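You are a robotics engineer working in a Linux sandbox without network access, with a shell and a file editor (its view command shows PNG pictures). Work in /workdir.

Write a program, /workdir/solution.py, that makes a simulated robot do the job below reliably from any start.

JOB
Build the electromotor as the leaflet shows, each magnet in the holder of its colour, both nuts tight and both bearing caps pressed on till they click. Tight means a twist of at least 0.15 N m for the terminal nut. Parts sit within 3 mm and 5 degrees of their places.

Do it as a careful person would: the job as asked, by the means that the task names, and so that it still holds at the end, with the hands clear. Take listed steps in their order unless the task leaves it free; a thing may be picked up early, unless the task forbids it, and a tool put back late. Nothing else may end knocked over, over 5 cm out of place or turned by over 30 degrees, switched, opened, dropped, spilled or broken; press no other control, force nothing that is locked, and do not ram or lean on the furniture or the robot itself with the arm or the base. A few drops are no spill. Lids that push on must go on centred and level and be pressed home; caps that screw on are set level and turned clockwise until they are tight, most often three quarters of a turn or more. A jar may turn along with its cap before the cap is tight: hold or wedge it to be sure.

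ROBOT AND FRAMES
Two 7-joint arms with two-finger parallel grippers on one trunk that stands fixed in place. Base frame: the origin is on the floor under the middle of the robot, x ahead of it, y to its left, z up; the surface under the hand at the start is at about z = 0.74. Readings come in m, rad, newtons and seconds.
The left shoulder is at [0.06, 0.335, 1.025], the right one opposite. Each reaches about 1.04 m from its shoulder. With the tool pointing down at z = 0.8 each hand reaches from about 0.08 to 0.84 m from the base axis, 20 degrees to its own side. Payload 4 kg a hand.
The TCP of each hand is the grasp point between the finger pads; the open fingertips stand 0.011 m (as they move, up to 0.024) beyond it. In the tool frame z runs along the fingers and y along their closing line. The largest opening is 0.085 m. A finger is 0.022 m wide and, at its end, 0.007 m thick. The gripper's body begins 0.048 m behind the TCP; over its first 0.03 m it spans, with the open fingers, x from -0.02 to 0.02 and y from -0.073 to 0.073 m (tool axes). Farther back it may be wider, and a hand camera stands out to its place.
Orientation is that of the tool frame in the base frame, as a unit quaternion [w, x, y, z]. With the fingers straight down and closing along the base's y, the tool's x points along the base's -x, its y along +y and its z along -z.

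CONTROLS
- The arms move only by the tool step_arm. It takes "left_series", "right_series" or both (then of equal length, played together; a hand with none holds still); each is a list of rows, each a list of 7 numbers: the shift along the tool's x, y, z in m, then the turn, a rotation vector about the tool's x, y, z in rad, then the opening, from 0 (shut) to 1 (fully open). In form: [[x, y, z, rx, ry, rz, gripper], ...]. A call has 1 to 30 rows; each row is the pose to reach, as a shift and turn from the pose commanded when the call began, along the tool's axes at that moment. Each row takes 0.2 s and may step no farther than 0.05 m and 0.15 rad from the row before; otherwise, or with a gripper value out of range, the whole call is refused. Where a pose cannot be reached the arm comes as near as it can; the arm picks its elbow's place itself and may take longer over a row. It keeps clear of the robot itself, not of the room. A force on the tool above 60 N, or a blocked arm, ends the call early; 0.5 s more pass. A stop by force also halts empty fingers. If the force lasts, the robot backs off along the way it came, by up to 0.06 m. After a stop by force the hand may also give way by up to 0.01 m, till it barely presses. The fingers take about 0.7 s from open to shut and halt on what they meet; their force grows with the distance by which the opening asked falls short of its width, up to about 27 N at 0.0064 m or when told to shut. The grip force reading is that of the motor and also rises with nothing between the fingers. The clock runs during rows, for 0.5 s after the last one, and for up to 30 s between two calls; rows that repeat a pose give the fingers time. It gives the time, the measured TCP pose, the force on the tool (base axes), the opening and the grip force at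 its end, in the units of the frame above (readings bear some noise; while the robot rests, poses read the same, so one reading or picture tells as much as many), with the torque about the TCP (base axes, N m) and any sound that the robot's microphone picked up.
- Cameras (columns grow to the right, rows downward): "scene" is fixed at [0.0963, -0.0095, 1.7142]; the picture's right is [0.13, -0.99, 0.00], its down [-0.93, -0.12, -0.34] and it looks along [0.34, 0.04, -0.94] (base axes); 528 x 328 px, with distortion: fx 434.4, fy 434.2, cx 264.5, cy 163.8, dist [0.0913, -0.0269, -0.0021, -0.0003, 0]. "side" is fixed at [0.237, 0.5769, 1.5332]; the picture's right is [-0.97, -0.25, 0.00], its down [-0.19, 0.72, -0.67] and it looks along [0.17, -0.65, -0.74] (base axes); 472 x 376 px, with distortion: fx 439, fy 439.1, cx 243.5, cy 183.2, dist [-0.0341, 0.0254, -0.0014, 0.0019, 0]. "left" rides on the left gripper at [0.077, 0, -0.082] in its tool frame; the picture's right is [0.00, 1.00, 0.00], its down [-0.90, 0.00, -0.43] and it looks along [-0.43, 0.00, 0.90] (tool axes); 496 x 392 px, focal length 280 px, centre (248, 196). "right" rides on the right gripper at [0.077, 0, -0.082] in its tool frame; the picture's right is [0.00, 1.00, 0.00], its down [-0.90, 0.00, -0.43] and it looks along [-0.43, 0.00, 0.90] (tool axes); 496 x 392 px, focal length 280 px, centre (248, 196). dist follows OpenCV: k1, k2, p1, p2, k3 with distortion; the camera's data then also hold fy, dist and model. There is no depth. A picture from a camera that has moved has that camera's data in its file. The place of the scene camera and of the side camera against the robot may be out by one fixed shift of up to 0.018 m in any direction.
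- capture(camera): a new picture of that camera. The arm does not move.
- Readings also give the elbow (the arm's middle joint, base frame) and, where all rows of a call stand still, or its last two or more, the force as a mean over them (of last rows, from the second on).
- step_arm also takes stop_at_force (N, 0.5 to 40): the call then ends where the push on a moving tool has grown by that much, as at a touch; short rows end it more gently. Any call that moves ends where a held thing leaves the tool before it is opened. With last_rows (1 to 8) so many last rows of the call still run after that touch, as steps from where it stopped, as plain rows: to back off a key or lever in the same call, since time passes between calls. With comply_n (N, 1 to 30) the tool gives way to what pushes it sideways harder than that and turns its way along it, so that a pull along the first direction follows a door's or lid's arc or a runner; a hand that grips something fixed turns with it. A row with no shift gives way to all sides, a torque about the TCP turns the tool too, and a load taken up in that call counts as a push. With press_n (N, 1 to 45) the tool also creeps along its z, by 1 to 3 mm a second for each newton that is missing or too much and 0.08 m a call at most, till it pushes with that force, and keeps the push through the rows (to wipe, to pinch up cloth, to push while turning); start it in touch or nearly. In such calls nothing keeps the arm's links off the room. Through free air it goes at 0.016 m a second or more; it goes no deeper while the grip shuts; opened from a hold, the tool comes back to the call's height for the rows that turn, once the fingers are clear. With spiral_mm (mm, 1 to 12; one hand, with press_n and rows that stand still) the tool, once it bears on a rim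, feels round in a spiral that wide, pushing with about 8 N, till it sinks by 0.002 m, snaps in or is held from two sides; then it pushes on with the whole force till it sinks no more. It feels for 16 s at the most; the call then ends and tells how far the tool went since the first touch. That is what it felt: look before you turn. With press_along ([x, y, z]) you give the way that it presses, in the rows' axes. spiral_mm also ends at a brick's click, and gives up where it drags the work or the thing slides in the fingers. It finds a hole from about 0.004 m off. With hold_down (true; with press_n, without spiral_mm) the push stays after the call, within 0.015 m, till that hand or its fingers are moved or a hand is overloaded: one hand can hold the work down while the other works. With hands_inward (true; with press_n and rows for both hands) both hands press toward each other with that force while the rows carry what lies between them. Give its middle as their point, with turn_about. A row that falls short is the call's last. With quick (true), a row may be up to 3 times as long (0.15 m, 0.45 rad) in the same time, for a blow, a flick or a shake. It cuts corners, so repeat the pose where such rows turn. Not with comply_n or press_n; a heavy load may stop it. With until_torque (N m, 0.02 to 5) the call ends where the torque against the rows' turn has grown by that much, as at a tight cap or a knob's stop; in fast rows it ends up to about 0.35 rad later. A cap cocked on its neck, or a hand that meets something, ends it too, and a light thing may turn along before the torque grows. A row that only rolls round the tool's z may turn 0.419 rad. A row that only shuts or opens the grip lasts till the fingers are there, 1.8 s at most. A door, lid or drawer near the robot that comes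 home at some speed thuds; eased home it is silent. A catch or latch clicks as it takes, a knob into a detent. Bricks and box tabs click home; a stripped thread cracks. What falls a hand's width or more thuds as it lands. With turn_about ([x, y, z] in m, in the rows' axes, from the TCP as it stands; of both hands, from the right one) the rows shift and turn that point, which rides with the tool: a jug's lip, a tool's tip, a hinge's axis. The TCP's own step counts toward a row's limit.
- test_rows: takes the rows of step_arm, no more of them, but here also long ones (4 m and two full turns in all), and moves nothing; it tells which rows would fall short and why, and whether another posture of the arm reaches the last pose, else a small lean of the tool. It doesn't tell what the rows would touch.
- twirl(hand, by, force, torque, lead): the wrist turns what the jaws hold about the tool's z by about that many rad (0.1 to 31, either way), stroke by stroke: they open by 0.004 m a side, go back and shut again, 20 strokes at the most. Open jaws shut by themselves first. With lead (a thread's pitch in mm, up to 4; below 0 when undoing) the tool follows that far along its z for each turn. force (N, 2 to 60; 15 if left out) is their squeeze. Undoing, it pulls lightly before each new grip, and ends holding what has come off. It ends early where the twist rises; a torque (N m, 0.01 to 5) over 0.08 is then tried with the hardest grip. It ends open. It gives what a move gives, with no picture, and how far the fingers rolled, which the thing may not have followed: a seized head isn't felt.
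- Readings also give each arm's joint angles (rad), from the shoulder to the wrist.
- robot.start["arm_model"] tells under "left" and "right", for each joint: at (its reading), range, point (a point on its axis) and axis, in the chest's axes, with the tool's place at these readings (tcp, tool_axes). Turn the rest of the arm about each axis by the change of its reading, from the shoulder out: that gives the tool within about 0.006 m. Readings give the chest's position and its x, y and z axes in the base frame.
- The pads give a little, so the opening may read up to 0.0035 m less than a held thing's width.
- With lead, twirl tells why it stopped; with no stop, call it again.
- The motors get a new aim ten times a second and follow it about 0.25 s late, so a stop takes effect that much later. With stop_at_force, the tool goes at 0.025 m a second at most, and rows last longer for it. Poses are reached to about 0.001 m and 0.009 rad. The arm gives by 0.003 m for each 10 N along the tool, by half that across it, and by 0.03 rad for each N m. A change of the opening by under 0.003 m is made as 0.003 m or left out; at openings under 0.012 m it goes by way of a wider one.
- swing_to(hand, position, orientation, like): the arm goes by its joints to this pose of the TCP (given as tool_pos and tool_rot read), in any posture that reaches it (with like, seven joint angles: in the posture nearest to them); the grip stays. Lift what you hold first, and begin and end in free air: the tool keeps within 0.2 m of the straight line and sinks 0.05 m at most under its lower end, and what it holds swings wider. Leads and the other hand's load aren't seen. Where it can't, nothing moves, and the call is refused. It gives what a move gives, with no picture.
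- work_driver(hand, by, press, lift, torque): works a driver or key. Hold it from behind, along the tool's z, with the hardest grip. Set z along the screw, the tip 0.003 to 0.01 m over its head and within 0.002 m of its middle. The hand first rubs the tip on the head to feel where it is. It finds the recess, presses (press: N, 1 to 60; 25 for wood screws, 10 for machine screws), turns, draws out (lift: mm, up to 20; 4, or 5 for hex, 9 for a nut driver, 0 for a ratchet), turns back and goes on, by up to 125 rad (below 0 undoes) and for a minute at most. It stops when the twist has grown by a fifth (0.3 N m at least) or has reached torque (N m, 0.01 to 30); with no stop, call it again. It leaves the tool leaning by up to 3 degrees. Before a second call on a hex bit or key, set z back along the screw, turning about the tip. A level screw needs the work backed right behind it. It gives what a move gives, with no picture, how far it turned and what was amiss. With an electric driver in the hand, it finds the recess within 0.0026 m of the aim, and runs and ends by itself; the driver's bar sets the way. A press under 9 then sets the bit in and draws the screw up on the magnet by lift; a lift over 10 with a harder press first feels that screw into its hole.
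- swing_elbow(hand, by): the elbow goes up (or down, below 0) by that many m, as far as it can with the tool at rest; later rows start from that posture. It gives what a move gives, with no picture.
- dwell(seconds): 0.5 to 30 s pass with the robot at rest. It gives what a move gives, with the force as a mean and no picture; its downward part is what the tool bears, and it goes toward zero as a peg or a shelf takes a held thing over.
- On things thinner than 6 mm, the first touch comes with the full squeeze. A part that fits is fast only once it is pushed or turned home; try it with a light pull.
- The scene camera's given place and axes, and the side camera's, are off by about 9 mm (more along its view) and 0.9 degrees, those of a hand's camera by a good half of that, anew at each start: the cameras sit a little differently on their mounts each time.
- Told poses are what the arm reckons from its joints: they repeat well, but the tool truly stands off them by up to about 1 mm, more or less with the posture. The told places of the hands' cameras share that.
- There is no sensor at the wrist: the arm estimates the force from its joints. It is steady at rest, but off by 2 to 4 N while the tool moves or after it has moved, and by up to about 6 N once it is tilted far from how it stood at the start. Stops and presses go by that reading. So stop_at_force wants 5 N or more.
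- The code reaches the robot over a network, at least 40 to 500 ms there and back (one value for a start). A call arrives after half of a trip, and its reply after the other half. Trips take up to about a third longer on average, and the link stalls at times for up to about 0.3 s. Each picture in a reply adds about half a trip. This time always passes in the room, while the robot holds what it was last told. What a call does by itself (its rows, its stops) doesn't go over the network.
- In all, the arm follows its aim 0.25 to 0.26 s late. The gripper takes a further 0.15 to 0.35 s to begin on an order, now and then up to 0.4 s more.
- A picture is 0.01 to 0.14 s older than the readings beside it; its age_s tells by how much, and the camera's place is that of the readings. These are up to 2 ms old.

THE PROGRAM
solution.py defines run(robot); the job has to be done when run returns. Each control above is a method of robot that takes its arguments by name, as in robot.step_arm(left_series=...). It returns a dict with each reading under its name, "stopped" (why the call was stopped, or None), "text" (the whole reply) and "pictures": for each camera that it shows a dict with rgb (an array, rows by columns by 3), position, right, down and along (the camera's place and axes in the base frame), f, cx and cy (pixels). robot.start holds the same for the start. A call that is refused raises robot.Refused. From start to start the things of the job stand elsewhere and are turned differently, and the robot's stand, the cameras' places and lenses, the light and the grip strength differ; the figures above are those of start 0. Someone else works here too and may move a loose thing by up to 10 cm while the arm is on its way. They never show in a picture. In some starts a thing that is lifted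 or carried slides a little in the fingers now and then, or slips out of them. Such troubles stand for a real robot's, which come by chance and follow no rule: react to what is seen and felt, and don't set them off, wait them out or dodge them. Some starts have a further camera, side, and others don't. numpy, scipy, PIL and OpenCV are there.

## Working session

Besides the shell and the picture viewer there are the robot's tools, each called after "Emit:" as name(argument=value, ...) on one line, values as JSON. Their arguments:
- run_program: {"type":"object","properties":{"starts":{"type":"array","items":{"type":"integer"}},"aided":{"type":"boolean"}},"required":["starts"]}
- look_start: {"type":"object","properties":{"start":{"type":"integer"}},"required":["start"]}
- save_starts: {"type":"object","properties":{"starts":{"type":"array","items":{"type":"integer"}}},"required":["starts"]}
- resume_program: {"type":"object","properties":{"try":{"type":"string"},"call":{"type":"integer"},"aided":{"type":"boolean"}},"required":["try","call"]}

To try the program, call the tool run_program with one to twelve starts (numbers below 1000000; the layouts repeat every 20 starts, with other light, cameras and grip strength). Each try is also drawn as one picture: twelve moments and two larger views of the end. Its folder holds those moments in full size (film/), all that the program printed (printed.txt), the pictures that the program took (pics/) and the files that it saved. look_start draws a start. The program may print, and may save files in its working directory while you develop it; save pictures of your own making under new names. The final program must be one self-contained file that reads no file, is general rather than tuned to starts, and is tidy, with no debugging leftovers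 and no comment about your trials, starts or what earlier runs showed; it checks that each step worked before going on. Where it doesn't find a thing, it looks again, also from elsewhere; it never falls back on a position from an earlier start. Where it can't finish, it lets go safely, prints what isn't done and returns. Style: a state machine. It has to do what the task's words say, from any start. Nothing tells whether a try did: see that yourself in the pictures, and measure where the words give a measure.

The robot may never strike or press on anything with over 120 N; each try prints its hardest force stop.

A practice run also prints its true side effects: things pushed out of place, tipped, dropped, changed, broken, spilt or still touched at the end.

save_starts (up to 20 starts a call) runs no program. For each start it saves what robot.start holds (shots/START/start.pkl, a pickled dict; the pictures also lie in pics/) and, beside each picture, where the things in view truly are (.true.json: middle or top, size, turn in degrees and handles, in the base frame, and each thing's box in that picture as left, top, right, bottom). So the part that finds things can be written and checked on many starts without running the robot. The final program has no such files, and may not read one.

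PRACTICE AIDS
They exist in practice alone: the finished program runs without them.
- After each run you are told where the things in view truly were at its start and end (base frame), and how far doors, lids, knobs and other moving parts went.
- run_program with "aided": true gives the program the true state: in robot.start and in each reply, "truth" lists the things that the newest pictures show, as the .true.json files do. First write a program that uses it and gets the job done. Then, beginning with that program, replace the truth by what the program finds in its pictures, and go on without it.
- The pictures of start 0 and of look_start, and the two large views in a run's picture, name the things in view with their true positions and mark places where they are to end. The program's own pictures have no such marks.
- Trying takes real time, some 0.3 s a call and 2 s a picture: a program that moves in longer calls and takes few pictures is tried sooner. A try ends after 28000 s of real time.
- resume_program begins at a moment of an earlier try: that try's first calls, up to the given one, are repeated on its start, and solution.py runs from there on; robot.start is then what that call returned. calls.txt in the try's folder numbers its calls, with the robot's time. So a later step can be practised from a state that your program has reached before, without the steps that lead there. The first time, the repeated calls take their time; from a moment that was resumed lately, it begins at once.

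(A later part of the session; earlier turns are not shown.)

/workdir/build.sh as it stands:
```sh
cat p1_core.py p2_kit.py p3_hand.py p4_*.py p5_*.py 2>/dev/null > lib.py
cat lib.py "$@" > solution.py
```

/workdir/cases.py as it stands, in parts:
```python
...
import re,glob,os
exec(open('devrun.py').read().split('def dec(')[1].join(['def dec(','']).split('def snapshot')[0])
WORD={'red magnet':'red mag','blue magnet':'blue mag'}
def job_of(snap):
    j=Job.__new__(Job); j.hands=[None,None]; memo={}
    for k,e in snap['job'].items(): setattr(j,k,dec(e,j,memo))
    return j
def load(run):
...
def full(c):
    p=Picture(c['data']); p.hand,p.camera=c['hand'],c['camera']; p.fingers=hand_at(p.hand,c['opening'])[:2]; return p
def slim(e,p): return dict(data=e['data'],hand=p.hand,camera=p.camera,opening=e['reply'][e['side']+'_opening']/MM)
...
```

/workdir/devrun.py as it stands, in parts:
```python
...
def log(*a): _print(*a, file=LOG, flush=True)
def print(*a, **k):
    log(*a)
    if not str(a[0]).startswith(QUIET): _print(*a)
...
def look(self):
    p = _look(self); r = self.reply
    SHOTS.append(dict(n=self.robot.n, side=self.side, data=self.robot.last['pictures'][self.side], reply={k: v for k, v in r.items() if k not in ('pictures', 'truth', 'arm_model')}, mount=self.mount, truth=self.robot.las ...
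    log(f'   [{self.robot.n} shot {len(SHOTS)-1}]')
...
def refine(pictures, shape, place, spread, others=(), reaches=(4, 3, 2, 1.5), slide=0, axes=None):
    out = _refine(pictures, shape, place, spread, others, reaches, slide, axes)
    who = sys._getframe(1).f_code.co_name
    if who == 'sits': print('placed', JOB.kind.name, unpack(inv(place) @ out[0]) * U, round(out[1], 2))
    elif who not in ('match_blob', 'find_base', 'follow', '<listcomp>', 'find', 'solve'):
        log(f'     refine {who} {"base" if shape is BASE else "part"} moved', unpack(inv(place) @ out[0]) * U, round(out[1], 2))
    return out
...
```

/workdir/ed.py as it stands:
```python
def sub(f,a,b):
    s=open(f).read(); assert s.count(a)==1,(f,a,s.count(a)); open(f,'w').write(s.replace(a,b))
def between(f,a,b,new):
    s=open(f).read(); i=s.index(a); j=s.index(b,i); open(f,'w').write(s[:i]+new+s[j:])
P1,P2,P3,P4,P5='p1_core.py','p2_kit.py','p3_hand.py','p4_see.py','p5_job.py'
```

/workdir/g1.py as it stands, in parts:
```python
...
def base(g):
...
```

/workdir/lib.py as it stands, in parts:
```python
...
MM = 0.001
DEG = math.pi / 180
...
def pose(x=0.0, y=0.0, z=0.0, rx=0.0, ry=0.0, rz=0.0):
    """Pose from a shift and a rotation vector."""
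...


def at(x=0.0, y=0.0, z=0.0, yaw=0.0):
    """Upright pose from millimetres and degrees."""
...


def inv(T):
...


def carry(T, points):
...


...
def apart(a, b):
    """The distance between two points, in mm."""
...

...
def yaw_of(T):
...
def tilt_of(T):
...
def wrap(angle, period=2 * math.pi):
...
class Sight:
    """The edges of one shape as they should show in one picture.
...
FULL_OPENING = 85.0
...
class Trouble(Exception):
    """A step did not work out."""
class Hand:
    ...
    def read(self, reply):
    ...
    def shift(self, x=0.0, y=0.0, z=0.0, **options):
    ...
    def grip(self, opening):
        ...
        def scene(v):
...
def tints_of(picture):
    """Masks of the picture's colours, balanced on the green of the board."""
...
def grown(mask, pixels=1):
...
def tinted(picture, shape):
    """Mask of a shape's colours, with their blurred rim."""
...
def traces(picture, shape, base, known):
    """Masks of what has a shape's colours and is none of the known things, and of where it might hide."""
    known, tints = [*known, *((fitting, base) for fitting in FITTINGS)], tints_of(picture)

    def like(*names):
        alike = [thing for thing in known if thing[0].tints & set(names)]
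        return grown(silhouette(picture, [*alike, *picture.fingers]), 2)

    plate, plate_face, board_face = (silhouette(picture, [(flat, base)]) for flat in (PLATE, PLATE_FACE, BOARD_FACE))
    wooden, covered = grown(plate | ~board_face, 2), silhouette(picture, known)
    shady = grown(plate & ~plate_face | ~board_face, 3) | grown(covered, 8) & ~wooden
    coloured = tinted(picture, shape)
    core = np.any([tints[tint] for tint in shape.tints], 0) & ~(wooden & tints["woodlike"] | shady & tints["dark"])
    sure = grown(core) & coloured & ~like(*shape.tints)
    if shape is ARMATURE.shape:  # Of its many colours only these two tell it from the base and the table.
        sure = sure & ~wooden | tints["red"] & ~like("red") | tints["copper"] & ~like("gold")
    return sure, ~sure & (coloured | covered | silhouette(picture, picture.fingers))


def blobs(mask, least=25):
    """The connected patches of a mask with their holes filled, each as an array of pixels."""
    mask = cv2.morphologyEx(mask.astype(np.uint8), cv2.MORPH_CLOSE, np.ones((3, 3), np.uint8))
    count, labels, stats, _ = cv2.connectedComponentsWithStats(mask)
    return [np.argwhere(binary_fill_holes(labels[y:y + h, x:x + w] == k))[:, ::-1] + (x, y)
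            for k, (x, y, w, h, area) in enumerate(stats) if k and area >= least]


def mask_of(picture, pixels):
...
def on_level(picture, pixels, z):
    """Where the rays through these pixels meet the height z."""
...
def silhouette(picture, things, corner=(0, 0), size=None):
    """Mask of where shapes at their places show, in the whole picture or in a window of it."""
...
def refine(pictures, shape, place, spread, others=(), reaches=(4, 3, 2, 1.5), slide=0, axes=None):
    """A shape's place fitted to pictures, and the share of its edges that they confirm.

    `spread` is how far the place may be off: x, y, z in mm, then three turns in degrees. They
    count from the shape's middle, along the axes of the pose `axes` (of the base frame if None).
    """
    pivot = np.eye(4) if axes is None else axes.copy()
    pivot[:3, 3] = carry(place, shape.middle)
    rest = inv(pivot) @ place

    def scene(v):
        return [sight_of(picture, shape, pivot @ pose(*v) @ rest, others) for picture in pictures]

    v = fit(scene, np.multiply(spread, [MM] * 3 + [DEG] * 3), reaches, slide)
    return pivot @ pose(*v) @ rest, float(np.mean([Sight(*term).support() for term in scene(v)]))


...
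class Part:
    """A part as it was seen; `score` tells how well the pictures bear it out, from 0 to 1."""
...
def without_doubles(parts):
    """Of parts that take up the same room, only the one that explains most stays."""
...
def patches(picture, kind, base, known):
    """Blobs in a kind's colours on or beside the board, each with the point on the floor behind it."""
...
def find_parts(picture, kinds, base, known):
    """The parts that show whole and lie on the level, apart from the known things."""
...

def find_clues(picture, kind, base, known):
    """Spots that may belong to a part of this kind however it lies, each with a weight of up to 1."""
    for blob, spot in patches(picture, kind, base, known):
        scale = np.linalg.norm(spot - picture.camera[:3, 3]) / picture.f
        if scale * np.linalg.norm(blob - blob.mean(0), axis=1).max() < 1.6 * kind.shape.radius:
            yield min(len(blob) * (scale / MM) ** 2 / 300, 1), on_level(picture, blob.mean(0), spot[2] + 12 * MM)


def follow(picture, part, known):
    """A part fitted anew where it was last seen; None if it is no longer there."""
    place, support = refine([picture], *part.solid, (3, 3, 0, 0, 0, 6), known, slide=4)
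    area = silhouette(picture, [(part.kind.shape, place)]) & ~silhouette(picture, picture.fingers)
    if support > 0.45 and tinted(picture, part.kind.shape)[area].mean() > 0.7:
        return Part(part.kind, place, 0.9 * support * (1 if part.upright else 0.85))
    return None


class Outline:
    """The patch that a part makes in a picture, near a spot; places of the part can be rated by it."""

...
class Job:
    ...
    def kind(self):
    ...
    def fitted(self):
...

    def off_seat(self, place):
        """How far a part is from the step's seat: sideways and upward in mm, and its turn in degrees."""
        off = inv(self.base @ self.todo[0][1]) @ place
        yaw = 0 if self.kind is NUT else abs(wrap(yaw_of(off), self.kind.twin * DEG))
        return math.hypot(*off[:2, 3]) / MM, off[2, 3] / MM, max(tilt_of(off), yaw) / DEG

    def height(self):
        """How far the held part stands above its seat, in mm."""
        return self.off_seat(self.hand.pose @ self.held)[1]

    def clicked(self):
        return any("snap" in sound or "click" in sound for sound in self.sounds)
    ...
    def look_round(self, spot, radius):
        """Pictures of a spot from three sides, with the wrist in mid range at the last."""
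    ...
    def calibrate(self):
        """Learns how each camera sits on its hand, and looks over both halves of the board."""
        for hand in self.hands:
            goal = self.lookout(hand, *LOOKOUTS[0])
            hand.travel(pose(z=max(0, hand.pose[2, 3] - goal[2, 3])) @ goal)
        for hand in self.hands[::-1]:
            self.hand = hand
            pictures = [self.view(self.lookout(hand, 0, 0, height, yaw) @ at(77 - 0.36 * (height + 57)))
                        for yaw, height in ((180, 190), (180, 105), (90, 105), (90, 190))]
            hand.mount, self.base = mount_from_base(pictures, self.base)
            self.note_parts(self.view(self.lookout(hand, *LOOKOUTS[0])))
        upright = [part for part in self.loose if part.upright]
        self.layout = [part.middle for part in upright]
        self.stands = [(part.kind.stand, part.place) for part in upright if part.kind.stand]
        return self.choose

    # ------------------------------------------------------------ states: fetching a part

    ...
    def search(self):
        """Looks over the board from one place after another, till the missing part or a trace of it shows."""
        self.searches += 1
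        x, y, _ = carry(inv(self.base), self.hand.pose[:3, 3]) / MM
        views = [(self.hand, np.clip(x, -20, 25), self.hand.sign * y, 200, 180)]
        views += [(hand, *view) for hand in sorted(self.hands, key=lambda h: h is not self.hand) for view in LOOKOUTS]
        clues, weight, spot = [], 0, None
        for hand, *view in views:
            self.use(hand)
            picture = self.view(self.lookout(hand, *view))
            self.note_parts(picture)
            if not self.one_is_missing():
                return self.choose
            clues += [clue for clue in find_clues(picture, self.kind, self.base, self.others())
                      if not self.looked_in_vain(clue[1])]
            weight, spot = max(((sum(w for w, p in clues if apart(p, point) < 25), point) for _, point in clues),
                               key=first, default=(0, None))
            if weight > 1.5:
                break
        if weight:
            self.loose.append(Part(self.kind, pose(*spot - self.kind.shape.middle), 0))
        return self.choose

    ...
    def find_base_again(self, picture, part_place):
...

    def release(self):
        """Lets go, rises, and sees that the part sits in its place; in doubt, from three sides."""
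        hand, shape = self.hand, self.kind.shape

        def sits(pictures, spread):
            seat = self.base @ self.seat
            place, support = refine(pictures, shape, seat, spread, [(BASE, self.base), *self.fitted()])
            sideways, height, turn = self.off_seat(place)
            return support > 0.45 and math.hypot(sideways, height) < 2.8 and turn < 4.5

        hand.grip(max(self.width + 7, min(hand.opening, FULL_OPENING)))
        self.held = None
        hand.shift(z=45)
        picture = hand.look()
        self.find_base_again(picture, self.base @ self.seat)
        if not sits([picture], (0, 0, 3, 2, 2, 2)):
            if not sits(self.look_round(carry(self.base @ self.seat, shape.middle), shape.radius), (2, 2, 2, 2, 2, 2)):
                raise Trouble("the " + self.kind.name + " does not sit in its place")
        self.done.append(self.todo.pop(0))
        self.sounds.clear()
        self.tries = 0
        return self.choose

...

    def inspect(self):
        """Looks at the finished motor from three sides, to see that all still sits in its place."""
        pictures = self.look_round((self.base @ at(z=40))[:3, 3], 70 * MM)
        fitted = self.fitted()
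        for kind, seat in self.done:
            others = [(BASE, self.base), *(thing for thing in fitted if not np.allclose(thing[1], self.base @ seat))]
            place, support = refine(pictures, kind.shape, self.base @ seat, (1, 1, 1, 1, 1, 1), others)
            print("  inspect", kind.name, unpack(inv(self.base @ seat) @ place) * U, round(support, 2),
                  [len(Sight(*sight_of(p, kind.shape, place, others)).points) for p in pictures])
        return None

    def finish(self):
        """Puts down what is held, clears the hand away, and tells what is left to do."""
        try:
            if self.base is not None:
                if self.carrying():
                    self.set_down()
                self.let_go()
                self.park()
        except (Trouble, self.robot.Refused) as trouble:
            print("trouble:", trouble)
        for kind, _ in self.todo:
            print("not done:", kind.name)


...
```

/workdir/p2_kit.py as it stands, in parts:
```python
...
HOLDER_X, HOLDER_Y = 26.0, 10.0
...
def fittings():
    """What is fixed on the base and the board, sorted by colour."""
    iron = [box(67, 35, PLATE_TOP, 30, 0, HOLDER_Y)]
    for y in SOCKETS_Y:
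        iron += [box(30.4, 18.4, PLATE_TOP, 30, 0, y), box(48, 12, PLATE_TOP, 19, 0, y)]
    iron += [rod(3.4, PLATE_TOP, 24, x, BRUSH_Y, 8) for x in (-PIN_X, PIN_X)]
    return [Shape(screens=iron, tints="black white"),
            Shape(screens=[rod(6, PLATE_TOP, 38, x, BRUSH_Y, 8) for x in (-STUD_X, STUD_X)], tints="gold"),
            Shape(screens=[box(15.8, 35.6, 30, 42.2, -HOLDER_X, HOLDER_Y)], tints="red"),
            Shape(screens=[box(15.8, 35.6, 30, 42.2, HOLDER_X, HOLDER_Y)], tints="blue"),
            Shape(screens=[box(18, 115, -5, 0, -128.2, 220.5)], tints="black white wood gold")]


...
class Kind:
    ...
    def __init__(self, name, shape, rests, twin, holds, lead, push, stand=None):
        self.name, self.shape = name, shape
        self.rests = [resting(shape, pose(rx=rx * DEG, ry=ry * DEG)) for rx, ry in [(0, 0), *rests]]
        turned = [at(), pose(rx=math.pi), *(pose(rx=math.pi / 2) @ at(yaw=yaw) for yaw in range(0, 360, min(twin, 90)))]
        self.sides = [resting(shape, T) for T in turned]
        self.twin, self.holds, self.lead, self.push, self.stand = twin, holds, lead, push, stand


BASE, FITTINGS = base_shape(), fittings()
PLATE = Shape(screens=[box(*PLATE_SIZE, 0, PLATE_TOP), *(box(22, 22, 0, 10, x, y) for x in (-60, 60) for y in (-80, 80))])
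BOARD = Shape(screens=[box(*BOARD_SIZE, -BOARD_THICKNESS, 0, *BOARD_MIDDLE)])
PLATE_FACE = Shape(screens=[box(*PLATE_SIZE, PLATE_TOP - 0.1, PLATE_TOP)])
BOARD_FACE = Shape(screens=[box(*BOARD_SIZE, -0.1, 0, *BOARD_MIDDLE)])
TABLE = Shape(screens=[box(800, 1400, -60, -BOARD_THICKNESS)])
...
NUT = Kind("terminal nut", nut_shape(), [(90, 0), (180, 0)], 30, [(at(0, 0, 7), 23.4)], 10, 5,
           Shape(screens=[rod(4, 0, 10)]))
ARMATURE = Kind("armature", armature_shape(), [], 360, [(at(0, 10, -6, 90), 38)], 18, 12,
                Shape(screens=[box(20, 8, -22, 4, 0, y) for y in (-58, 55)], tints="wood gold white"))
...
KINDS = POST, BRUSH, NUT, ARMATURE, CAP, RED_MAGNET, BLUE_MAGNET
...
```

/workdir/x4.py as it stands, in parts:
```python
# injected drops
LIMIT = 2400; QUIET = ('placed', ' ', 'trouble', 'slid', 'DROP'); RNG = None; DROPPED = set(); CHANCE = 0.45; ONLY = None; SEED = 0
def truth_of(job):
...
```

View /workdir/v/a.png

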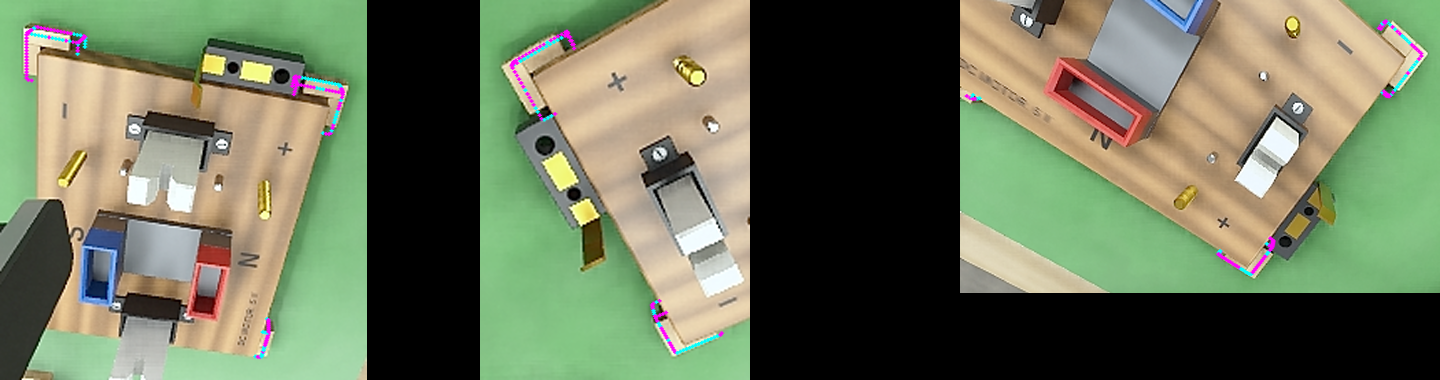

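```bash
cd /workdir && python3 - <<'E'
from ed import *
sub(P2,"for x in (-60, 60) for y in (-80, 80))","for x in (-61, 61) for y in (-81, 81))")
sub(P2,'''-HOLDER_X, HOLDER_Y)], tints="red"),''','''-HOLDER_X, HOLDER_Y)], tints="red black"),''')
sub(P2,''' HOLDER_X, HOLDER_Y)], tints="blue"),''',''' HOLDER_X, HOLDER_Y)], tints="blue black white"),''')
between(P4,'''    shady = grown(plate & ~plate_face''','def blobs(','''    shady = grown(plate & ~plate_face | ~board_face, 3) | grown(covered, 8) & ~wooden
    coloured = tinted(picture, shape)
    core = np.any([tints[tint] for tint in shape.tints], 0) & ~(wooden & tints["woodlike"] | shady & tints["dark"])
    sure = grown(core & (wooden | ~grown(covered, 2))) & coloured & ~like(*shape.tints)
    if shape is ARMATURE.shape:
        sure = sure & ~wooden | tints["red"] & ~like("red") | tints["copper"] & ~like("gold")
    return sure, ~sure & (coloured | covered | silhouette(picture, picture.fingers))


''')
sub(P4,'''    """Masks of what has a shape's colours and is none of the known things, and of where it might hide."""''','''    """Masks of what has a shape's colours and is none of the known things, and of where it might hide.

    Of the armature's many colours, only red and copper tell it from the base and the table.
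    """''')
between(P4,'def find_clues(','def follow(','''def find_clues(picture, kind, base, known):
    """Spots that may belong to a part of this kind however it lies, each with a weight of up to 1."""
    tints = tints_of(picture)
    telling = tints["red"] | tints["copper"] if kind is ARMATURE else tinted(picture, kind.shape)
    for blob, spot in patches(picture, kind, base, known):
        scale = np.linalg.norm(spot - picture.camera[:3, 3]) / picture.f
        area = telling[mask_of(picture, blob)].sum() * (scale / MM) ** 2
        if area > 30 and scale * np.linalg.norm(blob - blob.mean(0), axis=1).max() < 1.6 * kind.shape.radius:
            yield min(area / 300, 1), on_level(picture, blob.mean(0), spot[2] + 12 * MM)


def likeliest(clues, radius):
    """The weight and the middle of the weightiest group of clues."""
    groups = [[clue for clue in clues if np.linalg.norm(clue[1] - spot) < radius] for _, spot in clues]
    weights, spots = zip(*max(groups, key=lambda group: sum(map(first, group))))
    return sum(weights), np.average(spots, 0, weights)


''')
between(P5,'''            weight, spot = max(((sum(w''','''        return self.choose

    def whim''','''            if clues and likeliest(clues, radius)[0] > 1.5:
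                break
        if clues:
            self.loose.append(Part(self.kind, pose(*likeliest(clues, radius)[1] - self.kind.shape.middle), 0))
''')
sub(P5,"        clues, weight, spot = [], 0, None\n","        clues, radius = [], self.kind.shape.radius + 8 * MM\n")
E
sh build.sh; python3 t26.py; cat t11.py | head -40
```

```text
3 g post [-80, 170, 24] *1.0 -200,290:0.7
4 holder [-31, -38, 41] 21,-39:1.0|-193,-9:1.0
5 holder [-31, -38, 41] -193,-255:0.4|-195,-10:0.7
6 holder [23, -41, 52] -194,-250:1.0|-193,-11:0.9|*1.0
28 holder [-1, -119, 26] *1.0 -15,82:0.5
33 g post [-79, 169, 24] *1.0 -201,290:0.7
42 ng cap [-10, 135, 7] *1.0 -39,16:0.5
45 magnet [-2, 260, 5] *1.0 -6,62:0.3|*1.0|*1.0|*1.0
46 g post [-80, 235, 24] 102,-213:0.9 89,-176:0.4 -6,-22:1.0
84 holder [-18, -183, 26] *1.0 -201,-200:1.0
86 mature [91, -207, 28] *1.0 97,-135:0.8|*1.0 98,-131:1.0
88 mature [180, 7, -6] ||
89 mature [180, 7, -6] 
90 mature [180, 7, -6] |
92 mature [180, 7, -6] ||
93 holder [-1, -119, 26] *1.0 -16,83:0.8
94 mature [0, 3, 55] *0.5 *0.2 -14,85:1.0 *0.3||*0.9 -18,101:1.0 *0.8 *0.4
95 mature [0, 3, 55] *0.8 *0.3 -5,68:0.9 -5,-51:0.7 *0.4|-9,52:1.0|*0.4 *0.3 -9,72:0.7 *0.2
96 mature [0, 3, 55] *0.3 *0.5 -12,89:1.0 *0.2|-9,52:1.0|*0.3 -9,72:0.8|2,73:0.9
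97 mature [0, 3, 55] *0.7 *0.3 -6,70:0.8 -7,-49:0.8 *0.3|-9,52:1.0|*0.4 *0.3 -9,72:0.8
98 mature [0, 3, 55] *1.0 -3,-53:1.0 -4,62:1.0 *0.5|-9,51:1.0|*0.5 *0.3 -8,72:0.8 -13,-51:0.3 *0.2|3,73:0.9
99 mature [0, 3, 55] *0.3 *0.3 -8,75:0.8||*0.2 -18,101:1.0 -23,43:0.2
102 g post [-36, 136, 25] 69,91:0.3 *1.0
103 g post [-73, 117, 13] 67,90:0.3 *1.0
113 holder [31, -38, 41] *1.0 -183,50:1.0
114 holder [-31, -38, 41] |
115 holder [-31, -38, 41] |
116 holder [31, -38, 41] 95,-231:0.2||*1.0|*1.0
117 holder [-31, -38, 41] ||-182,282:0.9|-66,18:0.2
118 holder [-31, -38, 41] |||
119 holder [-28, -93, 25] *1.0 -210,-113:1.0 -192,-162:1.0
# finder on all shots where note_parts ran; compare with nominal layout
from dev import *
import re,glob,time
NOM={POST:[(-80,170),(-80,235)],CAP:[(-10,170),(-10,235)],BLUE_MAGNET:[(70,165)],RED_MAGNET:[(70,240)],BRUSH:[(-26,-150),(-26,-205)],NUT:[(-90,-265),(-25,-265)],ARMATURE:[(90,-208)]}
n=bad=0;t=time.time();sc={k:[] for k in KINDS}
for run in sorted(glob.glob('runs/'+sys.argv[1]+'*')):
    L=open(f'{run}/log.txt').read().split('\n'); S=shots(run); E=pickle.load(open(f'{run}/shots.pkl','rb'))
    for i,l in enumerate(L):
        if ' seen ' in l:
            k=int(re.search(r'shot (\d+)',L[i-1])[1]); p=S[k]; B=E[k]['job']['job']['base'][1]
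            done=[(KINDS[e[1][0][1]].shape,B@e[1][1][1]) for e in E[k]['job']['job']['done'][1]]
            for f in find_parts(p,KINDS,B,[(BASE,B),(CORNER_BLOCKS,B)]+done):
                m=carry(inv(B),f.middle)*1e3; d=min(np.linalg.norm(m[:2]-q) for q in NOM[f.kind]); y=wrap(yaw_of(inv(B)@f.place)/DEG,f.kind.twin)
                n+=1; sc[f.kind].append(f.score)
                if d>3 or f.rest or (abs(y)>4 and f.kind is not NUT): bad+=1; print(run[-7:],k,f.kind.name,f.rest,m.round(),round(y),round(f.score,2))
print(n,bad,time.time()-t)
for k in KINDS: print(k.name,len(sc[k]),np.percentile(sc[k],[0,10,50]))
```

```bash
cd /workdir && python3 - <<'E'
from ed import *
sub(P4,'''            yield min(area / 300, 1), on_level(''','''            on_board = spot[2] > base[2, 3] - 10 * MM
            yield min(area / 300, 1) * (1 if on_board else 0.5), on_level(''')
E
sh build.sh; cat > t11.py <<'E'
# finder on all shots where note_parts ran; compare with truth
from cases import *
import time
n=bad=0;t=time.time();sc={k:[] for k in KINDS}
for run in sorted(sum([glob.glob('runs/'+a+'*') for a in sys.argv[1:]],[])):
    L=open(f'{run}/log.txt').read().split('\n'); E,P=load(run)
    for i,l in enumerate(L):
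        m=re.search(r'shot (\d+)',L[i-1])
        if ' seen ' in l and m:
            k=int(m[1]); p=full(slim(E[k],P[k])); j=job_of(E[k]['job'])
            for f in without_doubles(find_parts(p,KINDS,j.base,[*j.fitted(),*j.stands])):
                ts=[t for t in E[k]['truth'] if WORD.get(f.kind.name,f.kind.name) in t['name']]
                d=min([apart(np.array(t['centre']),f.middle) for t in ts],default=99); n+=1
                if d>5 or not f.upright: bad+=1; print(run[-7:],k,f.kind.name[-8:],'t%.0f'%(tilt_of(f.place)/DEG),(carry(inv(j.base),f.middle)*1e3).round(),'d%.0f'%d,round(f.score,2))
                else: sc[f.kind].append(f.score)
print(n,bad,time.time()-t)
for k in KINDS: print(k.name,len(sc[k]),np.percentile(sc[k],[0,10,50]),end='; ')
E
(python3 t23.py > /tmp/a.txt 2>&1 &  (python3 t11.py 024; python3 t20.py 2>&1 | awk '/BAD/ || substr($0,index($0," s0")+2,4)+0<0.6 {print}') > /tmp/b.txt 2>&1; wait); cat /tmp/a.txt /tmp/b.txt
```

```text
0 bad of 77
start20 11 h holder t0 [ 68. 238.  25.] d399 0.53
start20 11 ing post t0 [-75. 236.  24.] d6 0.46
start20 47 inal nut t90 [ 76. 237.  12.] d277 0.34
161 3 50.98933482170105
bearing post 19 [0.63 0.66 0.85]; brush holder 20 [0.53 0.58 0.63]; terminal nut 41 [0.51 0.86 0.93]; armature 8 [0.46 0.51 0.61]; bearing cap 36 [0.76 0.88 0.91]; red magnet 14 [0.3 0.5 0.7]; blue magnet 20 [0.63 0.64 0.72]; 37 armature s0.47 err 2.3 tilt 86/94 6.8s 
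```

```bash
cd /workdir && python3 - <<'E'
from ed import *
sub(P4,'''    return pivot @ pose(*v) @ rest, float(np.mean([Sight(*term).support() for term in scene(v)]))''','''    sights = [Sight(*term) for term in scene(v)]
    return pivot @ pose(*v) @ rest, np.average([s.support() for s in sights], weights=[len(s.points) + 1 for s in sights])''')
sub(P2,'''        self.twin, self.holds, self.lead, self.push, self.stand = twin, holds, lead, push, stand
''','''        self.twin, self.holds, self.lead, self.push, self.stand = twin, holds, lead, push, stand

    def off(self, seat, place):
        """How far a part is from a seat: sideways and upward in mm, and its turn in degrees."""
        off = inv(seat) @ place
        yaw = 0 if self is NUT else abs(wrap(yaw_of(off), self.twin * DEG))
        return math.hypot(*off[:2, 3]) / MM, off[2, 3] / MM, max(tilt_of(off), yaw) / DEG
''')
between(P5,'    def off_seat(self, place):','    def height(self):','''    def off_seat(self, place):
        return self.kind.off(self.base @ self.todo[0][1], place)

    def sits(self, kind, seat, pictures, spread):
        """Whether pictures show a part in its seat."""
        others = [(other.shape, self.base @ place) for other, place in self.done if place is not seat]
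        place, support = refine(pictures, kind.shape, self.base @ seat, spread, [(BASE, self.base), *others])
        sideways, height, turn = kind.off(self.base @ seat, place)
        return support > 0.45 and math.hypot(sideways, height) < 2.8 and turn < 4.5

''')
between(P5,'    def release(self):','        self.done.append(','''    def release(self):
        """Lets go, rises, and sees that the part sits in its place; in doubt, from three sides."""
        hand, (kind, seat) = self.hand, self.todo[0]
        hand.grip(max(self.width + 7, min(hand.opening, FULL_OPENING)))
        self.held = None
        hand.shift(z=45)
        picture = hand.look()
        self.find_base_again(picture, self.base @ seat)
        if not self.sits(kind, seat, [picture], (0, 0, 3, 2, 2, 2)):
            pictures = self.look_round(carry(self.base @ seat, kind.shape.middle), kind.shape.radius)
            if not self.sits(kind, seat, pictures, (2, 2, 2, 2, 2, 2)):
                raise Trouble("the " + kind.name + " does not sit in its place")
''')
between(P5,'    def inspect(self):','    def finish(self):','''    def inspect(self):
        """Looks at the finished motor from three sides, to see that all still sits in its place."""
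        pictures = self.look_round((self.base @ at(z=40))[:3, 3], 70 * MM)
        for kind, seat in self.done:
            if not self.sits(kind, seat, pictures, (1, 1, 1, 1, 1, 1)):
                print("can't confirm that the " + kind.name + " still sits in its place")
        return None

''')
sub('devrun.py',"if who == 'sits': print('placed', JOB.kind.name,","if who == 'sits': print('placed', JOB.kind.name if JOB.todo else 'end',")
sub('x4.py',"CHANCE = 0.45","CHANCE = 0.5")
E
sh build.sh devrun.py x4.py; python3 -c "import solution"
```

```text
(no output)
```

Emit:
run_program(starts=[2,5,8,10,12,13,14,15], aided=true)

```text
start 2: the program ran to its end; ended at 1317 s after 550 calls; force stops 0; side effects: none; picture: runs/027_start2/film.png
truly, at the start (base frame, m): bearing post middle [0.39, 0.22, 0.789], turned -90.0 degrees; bearing post middle [0.39, 0.155, 0.789], turned -90.0 degrees; wound armature middle [0.56, -0.223, 0.787], turned 0.0 degrees; red magnet block middle [0.54, 0.225, 0.785], turned -90.0 degrees; blue magnet block middle [0.54, 0.15, 0.785], turned -90.0 degrees; brush holder middle [0.444, -0.165, 0.79], turned -90.0 degrees; brush holder middle [0.444, -0.22, 0.79], turned -90.0 degrees; bearing cap middle [0.46, 0.22, 0.772], turned -90.0 degrees; bearing cap middle [0.46, 0.155, 0.772], turned -90.0 degrees; terminal nut middle [0.38, -0.28, 0.772], turned -90.0 degrees; terminal nut middle [0.445, -0.28, 0.772], turned -90.0 degrees; motor base middle [0.47, -0.015, 0.786], turned -90.0 degrees; electromotor board middle [0.475, -0.025, 0.765], turned -90.0 degrees
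truly, at the end (base frame, m): bearing post middle [0.47, 0.039, 0.805], turned 90.0 degrees; bearing post middle [0.471, -0.073, 0.805], turned -90.0 degrees; wound armature middle [0.471, -0.014, 0.819], turned 0.0 degrees; red magnet block middle [0.444, -0.005, 0.815], turned -90.0 degrees; blue magnet block middle [0.496, -0.005, 0.815], turned -90.0 degrees; brush holder middle [0.441, -0.054, 0.806], turned -89.0 degrees; brush holder middle [0.501, -0.053, 0.806], turned 91.0 degrees; bearing cap middle [0.47, 0.039, 0.832], turned -90.0 degrees; bearing cap middle [0.471, -0.073, 0.832], turned -90.0 degrees; terminal nut middle [0.514, -0.053, 0.8], turned -158.0 degrees; terminal nut middle [0.426, -0.053, 0.8], turned -96.0 degrees; motor base middle [0.47, -0.015, 0.786], turned -90.0 degrees; electromotor board middle [0.475, -0.025, 0.765], turned -90.0 degrees; electromotor leaflet middle [0.785, 0.06, 0.873], turned -100.0 degrees
robot time 1316.7 real 817 calls 550

start 5: the program ran to its end; ended at 540 s after 233 calls; force stops 0; side effects: none; picture: runs/027_start5/film.png
truly, at the start (base frame, m): bearing post middle [0.34, 0.22, 0.789], turned -90.0 degrees; bearing post middle [0.34, 0.155, 0.789], turned -90.0 degrees; wound armature middle [0.51, -0.223, 0.787], turned 0.0 degrees; red magnet block middle [0.49, 0.225, 0.785], turned -90.0 degrees; blue magnet block middle [0.49, 0.15, 0.785], turned -90.0 degrees; brush holder middle [0.394, -0.165, 0.79], turned -90.0 degrees; brush holder middle [0.394, -0.22, 0.79], turned -90.0 degrees; bearing cap middle [0.41, 0.22, 0.772], turned -90.0 degrees; bearing cap middle [0.41, 0.155, 0.772], turned -90.0 degrees; terminal nut middle [0.33, -0.28, 0.772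], turned -90.0 degrees; terminal nut middle [0.395, -0.28, 0.772], turned -90.0 degrees; motor base middle [0.42, -0.015, 0.786], turned -90.0 degrees; electromotor board middle [0.425, -0.025, 0.765], turned -90.0 degrees; electromotor leaflet middle [0.704, 0.101, 0.873], turned -93.0 degrees
truly, at the end (base frame, m): bearing post middle [0.42, -0.073, 0.805], turned -90.0 degrees; bearing post middle [0.426, 0.004, 0.811], turned -90.0 degrees; wound armature middle [0.51, -0.223, 0.787], turned 0.0 degrees; red magnet block middle [0.49, 0.225, 0.785], turned -90.0 degrees; blue magnet block middle [0.49, 0.15, 0.785], turned -90.0 degrees; brush holder middle [0.394, -0.165, 0.79], turned -90.0 degrees; brush holder middle [0.394, -0.22, 0.79], turned -90.0 degrees; bearing cap middle [0.41, 0.22, 0.772], turned -90.0 degrees; bearing cap middle [0.41, 0.155, 0.772], turned -90.0 degrees; terminal nut middle [0.33, -0.28, 0.772], turned -90.0 degrees; terminal nut middle [0.395, -0.28, 0.772], turned -90.0 degrees; electromotor leaflet middle [0.704, 0.101, 0.873], turned -93.0 degrees; motor base middle [0.42, -0.015, 0.786], turned -90.0 degrees; electromotor board middle [0.425, -0.025, 0.765], turned -90.0 degrees
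no bearing post is to be found
not done: bearing post
not done: brush holder
not done: brush holder
not done: terminal nut
not done: terminal nut
not done: armature
not done: bearing cap
not done: bearing cap
not done: red magnet
not done: blue magnet
robot time 539.9 real 395 calls 233

start 8: the program ran to its end; ended at 897 s after 416 calls; force stops 0; side effects: none; picture: runs/027_start8/film.png
truly, at the start (base frame, m): bearing post middle [0.34, 0.27, 0.789], turned -90.0 degrees; bearing post middle [0.34, 0.205, 0.789], turned -90.0 degrees; wound armature middle [0.51, -0.173, 0.787], turned 0.0 degrees; red magnet block middle [0.49, 0.275, 0.785], turned -90.0 degrees; blue magnet block middle [0.49, 0.2, 0.785], turned -90.0 degrees; brush holder middle [0.394, -0.115, 0.79], turned -90.0 degrees; brush holder middle [0.394, -0.17, 0.79], turned -90.0 degrees; bearing cap middle [0.41, 0.27, 0.772], turned -90.0 degrees; bearing cap middle [0.41, 0.205, 0.772], turned -90.0 degrees; terminal nut middle [0.33, -0.23, 0.772], turned -90.0 degrees; terminal nut middle [0.395, -0.23, 0.772], turned -90.0 degrees; motor base middle [0.42, 0.035, 0.786], turned -90.0 degrees; electromotor board middle [0.425, 0.025, 0.765], turned -90.0 degrees; electromotor leaflet middle [0.739, -0.033, 0.873], turned -90.0 degrees
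truly, at the end (base frame, m): bearing post middle [0.42, 0.09, 0.805], turned -89.0 degrees; bearing post middle [0.421, -0.023, 0.805], turned 90.0 degrees; wound armature middle [0.421, 0.036, 0.819], turned 0.0 degrees; red magnet block middle [0.394, 0.045, 0.815], turned -89.0 degrees; blue magnet block middle [0.446, 0.045, 0.815], turned -90.0 degrees; brush holder middle [0.391, -0.003, 0.806], turned -89.0 degrees; brush holder middle [0.451, -0.002, 0.806], turned 91.0 degrees; bearing cap middle [0.42, 0.09, 0.832], turned -89.0 degrees; bearing cap middle [0.421, -0.023, 0.832], turned -90.0 degrees; terminal nut middle [0.465, -0.003, 0.8], turned -179.0 degrees; terminal nut middle [0.377, -0.003, 0.8], turned -105.0 degrees; motor base middle [0.42, 0.035, 0.786], turned -90.0 degrees; electromotor board middle [0.425, 0.025, 0.765], turned -90.0 degrees; electromotor leaflet middle [0.739, -0.033, 0.873], turned -90.0 degrees
robot time 897.3 real 589 calls 416

start 10: the program ran to its end; ended at 434 s after 192 calls; force stops 0; side effects: none; picture: runs/027_start10/film.png
truly, at the start (base frame, m): bearing post middle [0.44, 0.22, 0.789], turned -90.0 degrees; bearing post middle [0.44, 0.155, 0.789], turned -90.0 degrees; wound armature middle [0.61, -0.223, 0.787], turned 0.0 degrees; red magnet block middle [0.59, 0.225, 0.785], turned -90.0 degrees; blue magnet block middle [0.59, 0.15, 0.785], turned -90.0 degrees; brush holder middle [0.494, -0.165, 0.79], turned -90.0 degrees; brush holder middle [0.494, -0.22, 0.79], turned -90.0 degrees; bearing cap middle [0.51, 0.22, 0.772], turned -90.0 degrees; bearing cap middle [0.51, 0.155, 0.772], turned -90.0 degrees; terminal nut middle [0.43, -0.28, 0.772], turned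 -90.0 degrees; terminal nut middle [0.495, -0.28, 0.772], turned -90.0 degrees; motor base middle [0.52, -0.015, 0.786], turned -90.0 degrees; electromotor board middle [0.525, -0.025, 0.765], turned -90.0 degrees
truly, at the end (base frame, m): bearing post middle [0.449, 0.174, 0.789], turned 153.0 degrees; bearing post middle [0.501, -0.047, 0.795], turned 97.0 degrees; wound armature middle [0.61, -0.223, 0.787], turned 0.0 degrees; red magnet block middle [0.59, 0.225, 0.785], turned -90.0 degrees; blue magnet block middle [0.59, 0.15, 0.785], turned -90.0 degrees; brush holder middle [0.494, -0.165, 0.79], turned -90.0 degrees; brush holder middle [0.494, -0.22, 0.79], turned -90.0 degrees; bearing cap middle [0.51, 0.22, 0.772], turned -90.0 degrees; bearing cap middle [0.51, 0.155, 0.772], turned -90.0 degrees; terminal nut middle [0.43, -0.28, 0.772], turned -90.0 degrees; terminal nut middle [0.495, -0.28, 0.772], turned -90.0 degrees; motor base middle [0.521, -0.016, 0.786], turned -90.0 degrees; electromotor board middle [0.525, -0.025, 0.765], turned -90.0 degrees; electromotor leaflet middle [0.83, -0.025, 0.873], turned -79.0 degrees
not done: bearing post
not done: bearing post
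not done: brush holder
not done: brush holder
not done: terminal nut
not done: terminal nut
not done: armature
not done: bearing cap
not done: bearing cap
not done: red magnet
not done: blue magnet
robot time 434.1 real 388 calls 192

start 12: the program ran to its end; ended at 1381 s after 602 calls; force stops 0; side effects: none; picture: runs/027_start12/film.png
truly, at the start (base frame, m): bearing post middle [0.34, 0.32, 0.789], turned -90.0 degrees; bearing post middle [0.34, 0.255, 0.789], turned -90.0 degrees; wound armature middle [0.51, -0.123, 0.787], turned 0.0 degrees; red magnet block middle [0.49, 0.325, 0.785], turned -90.0 degrees; blue magnet block middle [0.49, 0.25, 0.785], turned -90.0 degrees; brush holder middle [0.394, -0.065, 0.79], turned -90.0 degrees; brush holder middle [0.394, -0.12, 0.79], turned -90.0 degrees; bearing cap middle [0.41, 0.32, 0.772], turned -90.0 degrees; bearing cap middle [0.41, 0.255, 0.772], turned -90.0 degrees; terminal nut middle [0.33, -0.18, 0.772], turned -90.0 degrees; terminal nut middle [0.395, -0.18, 0.772], turned -90.0 degrees; motor base middle [0.42, 0.085, 0.786], turned -90.0 degrees; electromotor board middle [0.425, 0.075, 0.765], turned -90.0 degrees; electromotor leaflet middle [0.727, 0.04, 0.873], turned -89.0 degrees
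truly, at the end (base frame, m): bearing post middle [0.42, 0.14, 0.805], turned -90.0 degrees; bearing post middle [0.42, 0.027, 0.805], turned -90.0 degrees; wound armature middle [0.42, 0.087, 0.819], turned 0.0 degrees; red magnet block middle [0.49, 0.325, 0.785], turned -90.0 degrees; blue magnet block middle [0.49, 0.25, 0.785], turned -90.0 degrees; brush holder middle [0.39, 0.047, 0.806], turned -90.0 degrees; brush holder middle [0.451, 0.048, 0.806], turned 91.0 degrees; bearing cap middle [0.42, 0.027, 0.832], turned -90.0 degrees; bearing cap middle [0.441, 0.068, 0.795], turned 25.0 degrees; terminal nut middle [0.464, 0.047, 0.8], turned -147.0 degrees; terminal nut middle [0.376, 0.047, 0.8], turned -118.0 degrees; motor base middle [0.42, 0.085, 0.786], turned -90.0 degrees; electromotor board middle [0.425, 0.075, 0.765], turned -90.0 degrees; electromotor leaflet middle [0.727, 0.04, 0.873], turned -89.0 degrees
no bearing cap is to be found
not done: bearing cap
not done: red magnet
not done: blue magnet
robot time 1380.6 real 850 calls 602

start 13: the program ran to its end; ended at 1369 s after 600 calls; force stops 0; side effects: none; picture: runs/027_start13/film.png
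truly, at the start (base frame, m): bearing post middle [0.39, 0.22, 0.789], turned -90.0 degrees; bearing post middle [0.39, 0.155, 0.789], turned -90.0 degrees; wound armature middle [0.56, -0.223, 0.787], turned 0.0 degrees; red magnet block middle [0.54, 0.225, 0.785], turned -90.0 degrees; blue magnet block middle [0.54, 0.15, 0.785], turned -90.0 degrees; brush holder middle [0.444, -0.165, 0.79], turned -90.0 degrees; brush holder middle [0.444, -0.22, 0.79], turned -90.0 degrees; bearing cap middle [0.46, 0.22, 0.772], turned -90.0 degrees; bearing cap middle [0.46, 0.155, 0.772], turned -90.0 degrees; terminal nut middle [0.38, -0.28, 0.772], turned -90.0 degrees; terminal nut middle [0.445, -0.28, 0.772], turned -90.0 degrees; motor base middle [0.47, -0.015, 0.786], turned -90.0 degrees; electromotor board middle [0.475, -0.025, 0.765], turned -90.0 degrees; electromotor leaflet middle [0.76, -0.077, 0.873], turned -91.0 degrees
truly, at the end (base frame, m): bearing post middle [0.471, 0.04, 0.805], turned -90.0 degrees; bearing post middle [0.47, -0.073, 0.805], turned -91.0 degrees; wound armature middle [0.471, -0.014, 0.819], turned 0.0 degrees; red magnet block middle [0.444, -0.005, 0.815], turned 89.0 degrees; blue magnet block middle [0.497, -0.005, 0.815], turned -90.0 degrees; brush holder middle [0.44, -0.053, 0.806], turned -88.0 degrees; brush holder middle [0.501, -0.054, 0.806], turned 90.0 degrees; bearing cap middle [0.471, 0.04, 0.832], turned -90.0 degrees; bearing cap middle [0.47, -0.073, 0.832], turned -92.0 degrees; terminal nut middle [0.514, -0.053, 0.8], turned -167.0 degrees; terminal nut middle [0.426, -0.053, 0.8], turned -93.0 degrees; motor base middle [0.47, -0.015, 0.786], turned -90.0 degrees; electromotor board middle [0.475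, -0.025, 0.765], turned -90.0 degrees; electromotor leaflet middle [0.76, -0.077, 0.873], turned -91.0 degrees
robot time 1368.4 real 831 calls 600

start 14: the program ran to its end; ended at 1129 s after 510 calls; force stops 0; side effects: none; picture: runs/027_start14/film.png
truly, at the start (base frame, m): bearing post middle [0.39, 0.27, 0.789], turned -90.0 degrees; bearing post middle [0.39, 0.205, 0.789], turned -90.0 degrees; wound armature middle [0.56, -0.173, 0.787], turned 0.0 degrees; red magnet block middle [0.54, 0.275, 0.785], turned -90.0 degrees; blue magnet block middle [0.54, 0.2, 0.785], turned -90.0 degrees; brush holder middle [0.444, -0.115, 0.79], turned -90.0 degrees; brush holder middle [0.444, -0.17, 0.79], turned -90.0 degrees; bearing cap middle [0.46, 0.27, 0.772], turned -90.0 degrees; bearing cap middle [0.46, 0.205, 0.772], turned -90.0 degrees; terminal nut middle [0.38, -0.23, 0.772], turned -90.0 degrees; terminal nut middle [0.445, -0.23, 0.772], turned -90.0 degrees; motor base middle [0.47, 0.035, 0.786], turned -90.0 degrees; electromotor board middle [0.475, 0.025, 0.765], turned -90.0 degrees; electromotor leaflet middle [0.785, 0.149, 0.873], turned -89.0 degrees
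truly, at the end (base frame, m): bearing post middle [0.47, 0.09, 0.805], turned -90.0 degrees; bearing post middle [0.47, -0.023, 0.805], turned -90.0 degrees; wound armature middle [0.47, 0.038, 0.819], turned 0.0 degrees; red magnet block middle [0.443, 0.046, 0.815], turned -90.0 degrees; blue magnet block middle [0.496, 0.045, 0.815], turned -90.0 degrees; brush holder middle [0.44, -0.003, 0.806], turned -90.0 degrees; brush holder middle [0.5, -0.002, 0.806], turned 90.0 degrees; bearing cap middle [0.47, 0.09, 0.832], turned -90.0 degrees; bearing cap middle [0.47, -0.023, 0.832], turned -90.0 degrees; terminal nut middle [0.514, -0.003, 0.8], turned -179.0 degrees; terminal nut middle [0.426, -0.003, 0.8], turned -118.0 degrees; motor base middle [0.47, 0.035, 0.786], turned -90.0 degrees; electromotor board middle [0.475, 0.025, 0.765], turned -90.0 degrees; electromotor leaflet middle [0.785, 0.149, 0.873], turned -89.0 degrees
robot time 1128.5 real 706 calls 510

start 15: the program ran to its end; ended at 852 s after 388 calls; force stops 0; side effects: none; picture: runs/027_start15/film.png
truly, at the start (base frame, m): bearing post middle [0.34, 0.37, 0.789], turned -90.0 degrees; bearing post middle [0.34, 0.305, 0.789], turned -90.0 degrees; wound armature middle [0.51, -0.073, 0.787], turned 0.0 degrees; red magnet block middle [0.49, 0.375, 0.785], turned -90.0 degrees; blue magnet block middle [0.49, 0.3, 0.785], turned -90.0 degrees; brush holder middle [0.394, -0.015, 0.79], turned -90.0 degrees; brush holder middle [0.394, -0.07, 0.79], turned -90.0 degrees; bearing cap middle [0.41, 0.37, 0.772], turned -90.0 degrees; bearing cap middle [0.41, 0.305, 0.772], turned -90.0 degrees; terminal nut middle [0.33, -0.13, 0.772], turned -90.0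 degrees; terminal nut middle [0.395, -0.13, 0.772], turned -90.0 degrees; motor base middle [0.42, 0.135, 0.786], turned -90.0 degrees; electromotor board middle [0.425, 0.125, 0.765], turned -90.0 degrees; electromotor leaflet middle [0.743, 0.059, 0.873], turned -106.0 degrees
truly, at the end (base frame, m): bearing post middle [0.421, 0.19, 0.805], turned -90.0 degrees; bearing post middle [0.42, 0.077, 0.805], turned -91.0 degrees; wound armature middle [0.421, 0.137, 0.819], turned -1.0 degrees; red magnet block middle [0.394, 0.145, 0.815], turned -90.0 degrees; blue magnet block middle [0.447, 0.145, 0.815], turned -90.0 degrees; brush holder middle [0.39, 0.097, 0.806], turned -90.0 degrees; brush holder middle [0.45, 0.097, 0.806], turned 90.0 degrees; bearing cap middle [0.421, 0.19, 0.832], turned 90.0 degrees; bearing cap middle [0.42, 0.077, 0.832], turned -91.0 degrees; terminal nut middle [0.464, 0.097, 0.8], turned 180.0 degrees; terminal nut middle [0.376, 0.097, 0.8], turned -119.0 degrees; motor base middle [0.42, 0.135, 0.786], turned -90.0 degrees; electromotor board middle [0.425, 0.125, 0.765], turned -90.0 degrees; electromotor leaflet middle [0.743, 0.059, 0.873], turned -106.0 degrees
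robot time 851.6 real 572 calls 388
```

```bash
cd /workdir && cp p5_job.py p5_job.v4.bak && sed -i 's/s\[:420\]/s[:330]/' an2.py && python3 an2.py 027; rm -rf runs/0{0,1}*/film runs/0{0,1}*/pics 2>/dev/null; df -h . | tail -1
```

```text
027_start10
   bearing post @0 AGL<seat>!SE{[-79 236 24] 0 s0.91}GLI(the bearing post does not go into its seat)!LI(the bearing post does not go into its seat)!LI(the bearing post does not go into its seat)!DE{[-70 189 24] 0 s0.94}GLI(the bearing post does not go into its seat)!LI(the bearing post does not go into its seat)!LI(the bearing post does not go int
027_start12
   bearing post @42 AGL<transit>!SE{[-79 117 12] 90 s0.93}p0GDE{[-71 219 12] 90 s0.85}p1GDE{[-70 191 24] 0 s0.85}GLIR
   brush holder @150 AGL<transit>!SE{[-1 -131 25] 0 s0.81}GLIR
   terminal nut @187 AGL<seat>!SE{[-44 -38 40] 0 s0.94}GIwTR
   terminal nut @254 AGL<lift>!SE{[-91 -264 7] 0 s0.93}GLIwTR
   armature @321 AGL<lift>!SE{[90 -210 22] 0 s0.74}GLIR
   bearing cap @358 AGL<transit>!SE{[20 -18 30] 90 s0.62}(the fingers can't get at the bearing cap)!E{[18 -17 31] 90 s0.44}SE{[-10 235 6] 0 s0.94}GLICR
   bearing cap @431 E{[21 -17 30] 90 s0.56}(the fingers can't get at the bearing cap)!E{[19 -16 32] 90 s0.44}SE{[-0 71 46] 85 s0.19}SE{[26 -36 55] 98 s0.19}SE{[21 -17 31] 90 s0.65}(the fingers can't get at the bearing cap)!SE{[20 -18 33] 92 s0.49}(the fingers can't get at the bearing cap)!SE{[16 -21 37] 90 s0.52}(the fingers can't get at the bearin
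027_start13
   brush holder @77 AGL<seat>!SE{[13 -44 49] 35 s0.81}p1GDE{[-70 -160 25] 0 s0.77}GLIR
   terminal nut @196 AGL<lift>!SE{[-89 -266 6] 0 s0.94}GLIwTR
   armature @263 AGL<transit>!SE{[12 -14 61] 12 s0.41}SE{[8 -17 71] 0 s0.62}GLIR
   bearing cap @322 AG(the bearing cap is not between the fingers)!E{[-1 57 15] 83 s0.45}p0G(the bearing cap is not between the fingers)!E{[63 208 7] 6 s0.91}GLICR
   bearing cap @368 AGL<lift>!E{[-5 56 10] 118 s0.29}SE{[-7 212 7] 0 s0.98}GLICR
   red magnet @412 AGL<transit>!SE{[-44 54 23] 90 s0.85}p0GDE{[-37 190 6] 90 s0.78}p1GDE{[2 202 6] 90 s0.84}p1GDE{[-38 189 21] 0 s0.87}GLIR
   blue magnet @527 AGL<transit>!SE{[89 115 7] 90 s0.74}p1GDE{[-38 190 20] 0 s0.93}GLIR
027_start14
   bearing post @42 AGL<seat>!SE{[-39 78 22] 90 s0.96}p1GDE{[-70 249 23] 0 s0.87}GLIR
   brush holder @122 AGL<transit>!SE{[-1 -122 26] 0 s0.76}GLIR
   bearing cap @270 AGL<lift>!SE{[-14 178 6] 0 s0.94}GLICR
   bearing cap @309 AGL<transit>!SE{[-3 126 7] 0 s0.90}GLICR
   red magnet @347 AGL<seat>!SE{[-27 8 55] 11 s0.53}p1GDE{[-5 250 20] 0 s0.83}GLIR
   blue magnet @413 AGL<transit>!SE{[98 25 6] 90 s0.73}p0GDE{[-5 251 5] 90 s0.92}p1GDE{[-38 131 20] 0 s0.83}GLIR
027_start15
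   brush holder @75 AGL<transit>!SE{[12 -109 32] 26 s0.79}p1GDE{[12 -109 32] 26 s0.75}p1GDE{[-70 -159 25] 0 s0.77}GLIR
   terminal nut @215 E{[-87 -266 7] 0 s0.89}GLIwTR
   bearing cap @286 AGL<lift>!SE{[-10 175 7] 0 s0.92}GLICR
027_start2
   bearing post @42 AGL<seat>!SE{[87 39 14] 111 s0.85}p0GDE{[-71 190 6] 90 s0.93}p1GDE{[-72 250 24] 0 s0.92}GLIR
   brush holder @148 AGL<transit>!SE{[2 -113 25] 0 s0.81}GLIR
   terminal nut @185 AGL<lift>!SE{[-24 -264 7] 0 s0.91}GLIwTR
   red magnet @352 AGL<lift>!SE{[70 240 21] 0 s0.70}GLIR
   blue magnet @388 AGL<lift>!SE{[69 234 13] 90 s0.77}p0GDE{[-38 191 6] 90 s0.90}p1GDE{[-3 255 21] 0 s0.78}GL(the left arm was stopped: stopped in row 4 (left)!SE{[36 254 16] 90 s0.83}p0GDE{[-37 190 16] 90 s0.82}p1GDE{[-4 252 21] 0 s0.85}GLIR
027_start5
   bearing post @0 AGL<transit>!SE{[-79 235 23] 0 s0.93}GLIR
   bearing post @79 E{[15 80 108] 141 s0.13}SE{[18 19 41] 17 s0.20}SE{[-211 231 -34] 77 s0.19}SE{[196 -45 85] 74 s0.07}SE{[-144 -44 97] 90 s0.19}SSE{[225 203 16] 47 s0.31} ##no bearing post is to be found
027_start8
   bearing post @0 AGL<transit>!SE{[-107 33 7] 90 s0.90}p1GDE{[-70 190 25] 0 s0.92}GLIR
   brush holder @106 AGL<lift>!SE{[-23 -152 25] 0 s0.78}GLIR
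   brush holder @142 AGL<seat>!SE{[24 -34 53] 21 s0.90}p1GDE{[-38 -160 25] 0 s0.77}GLIR
   bearing cap @340 AGL<seat>!SE{[0 55 69] 0 s0.76}GICR
/dev/vda        252G  6.2G   76G   8% /
```

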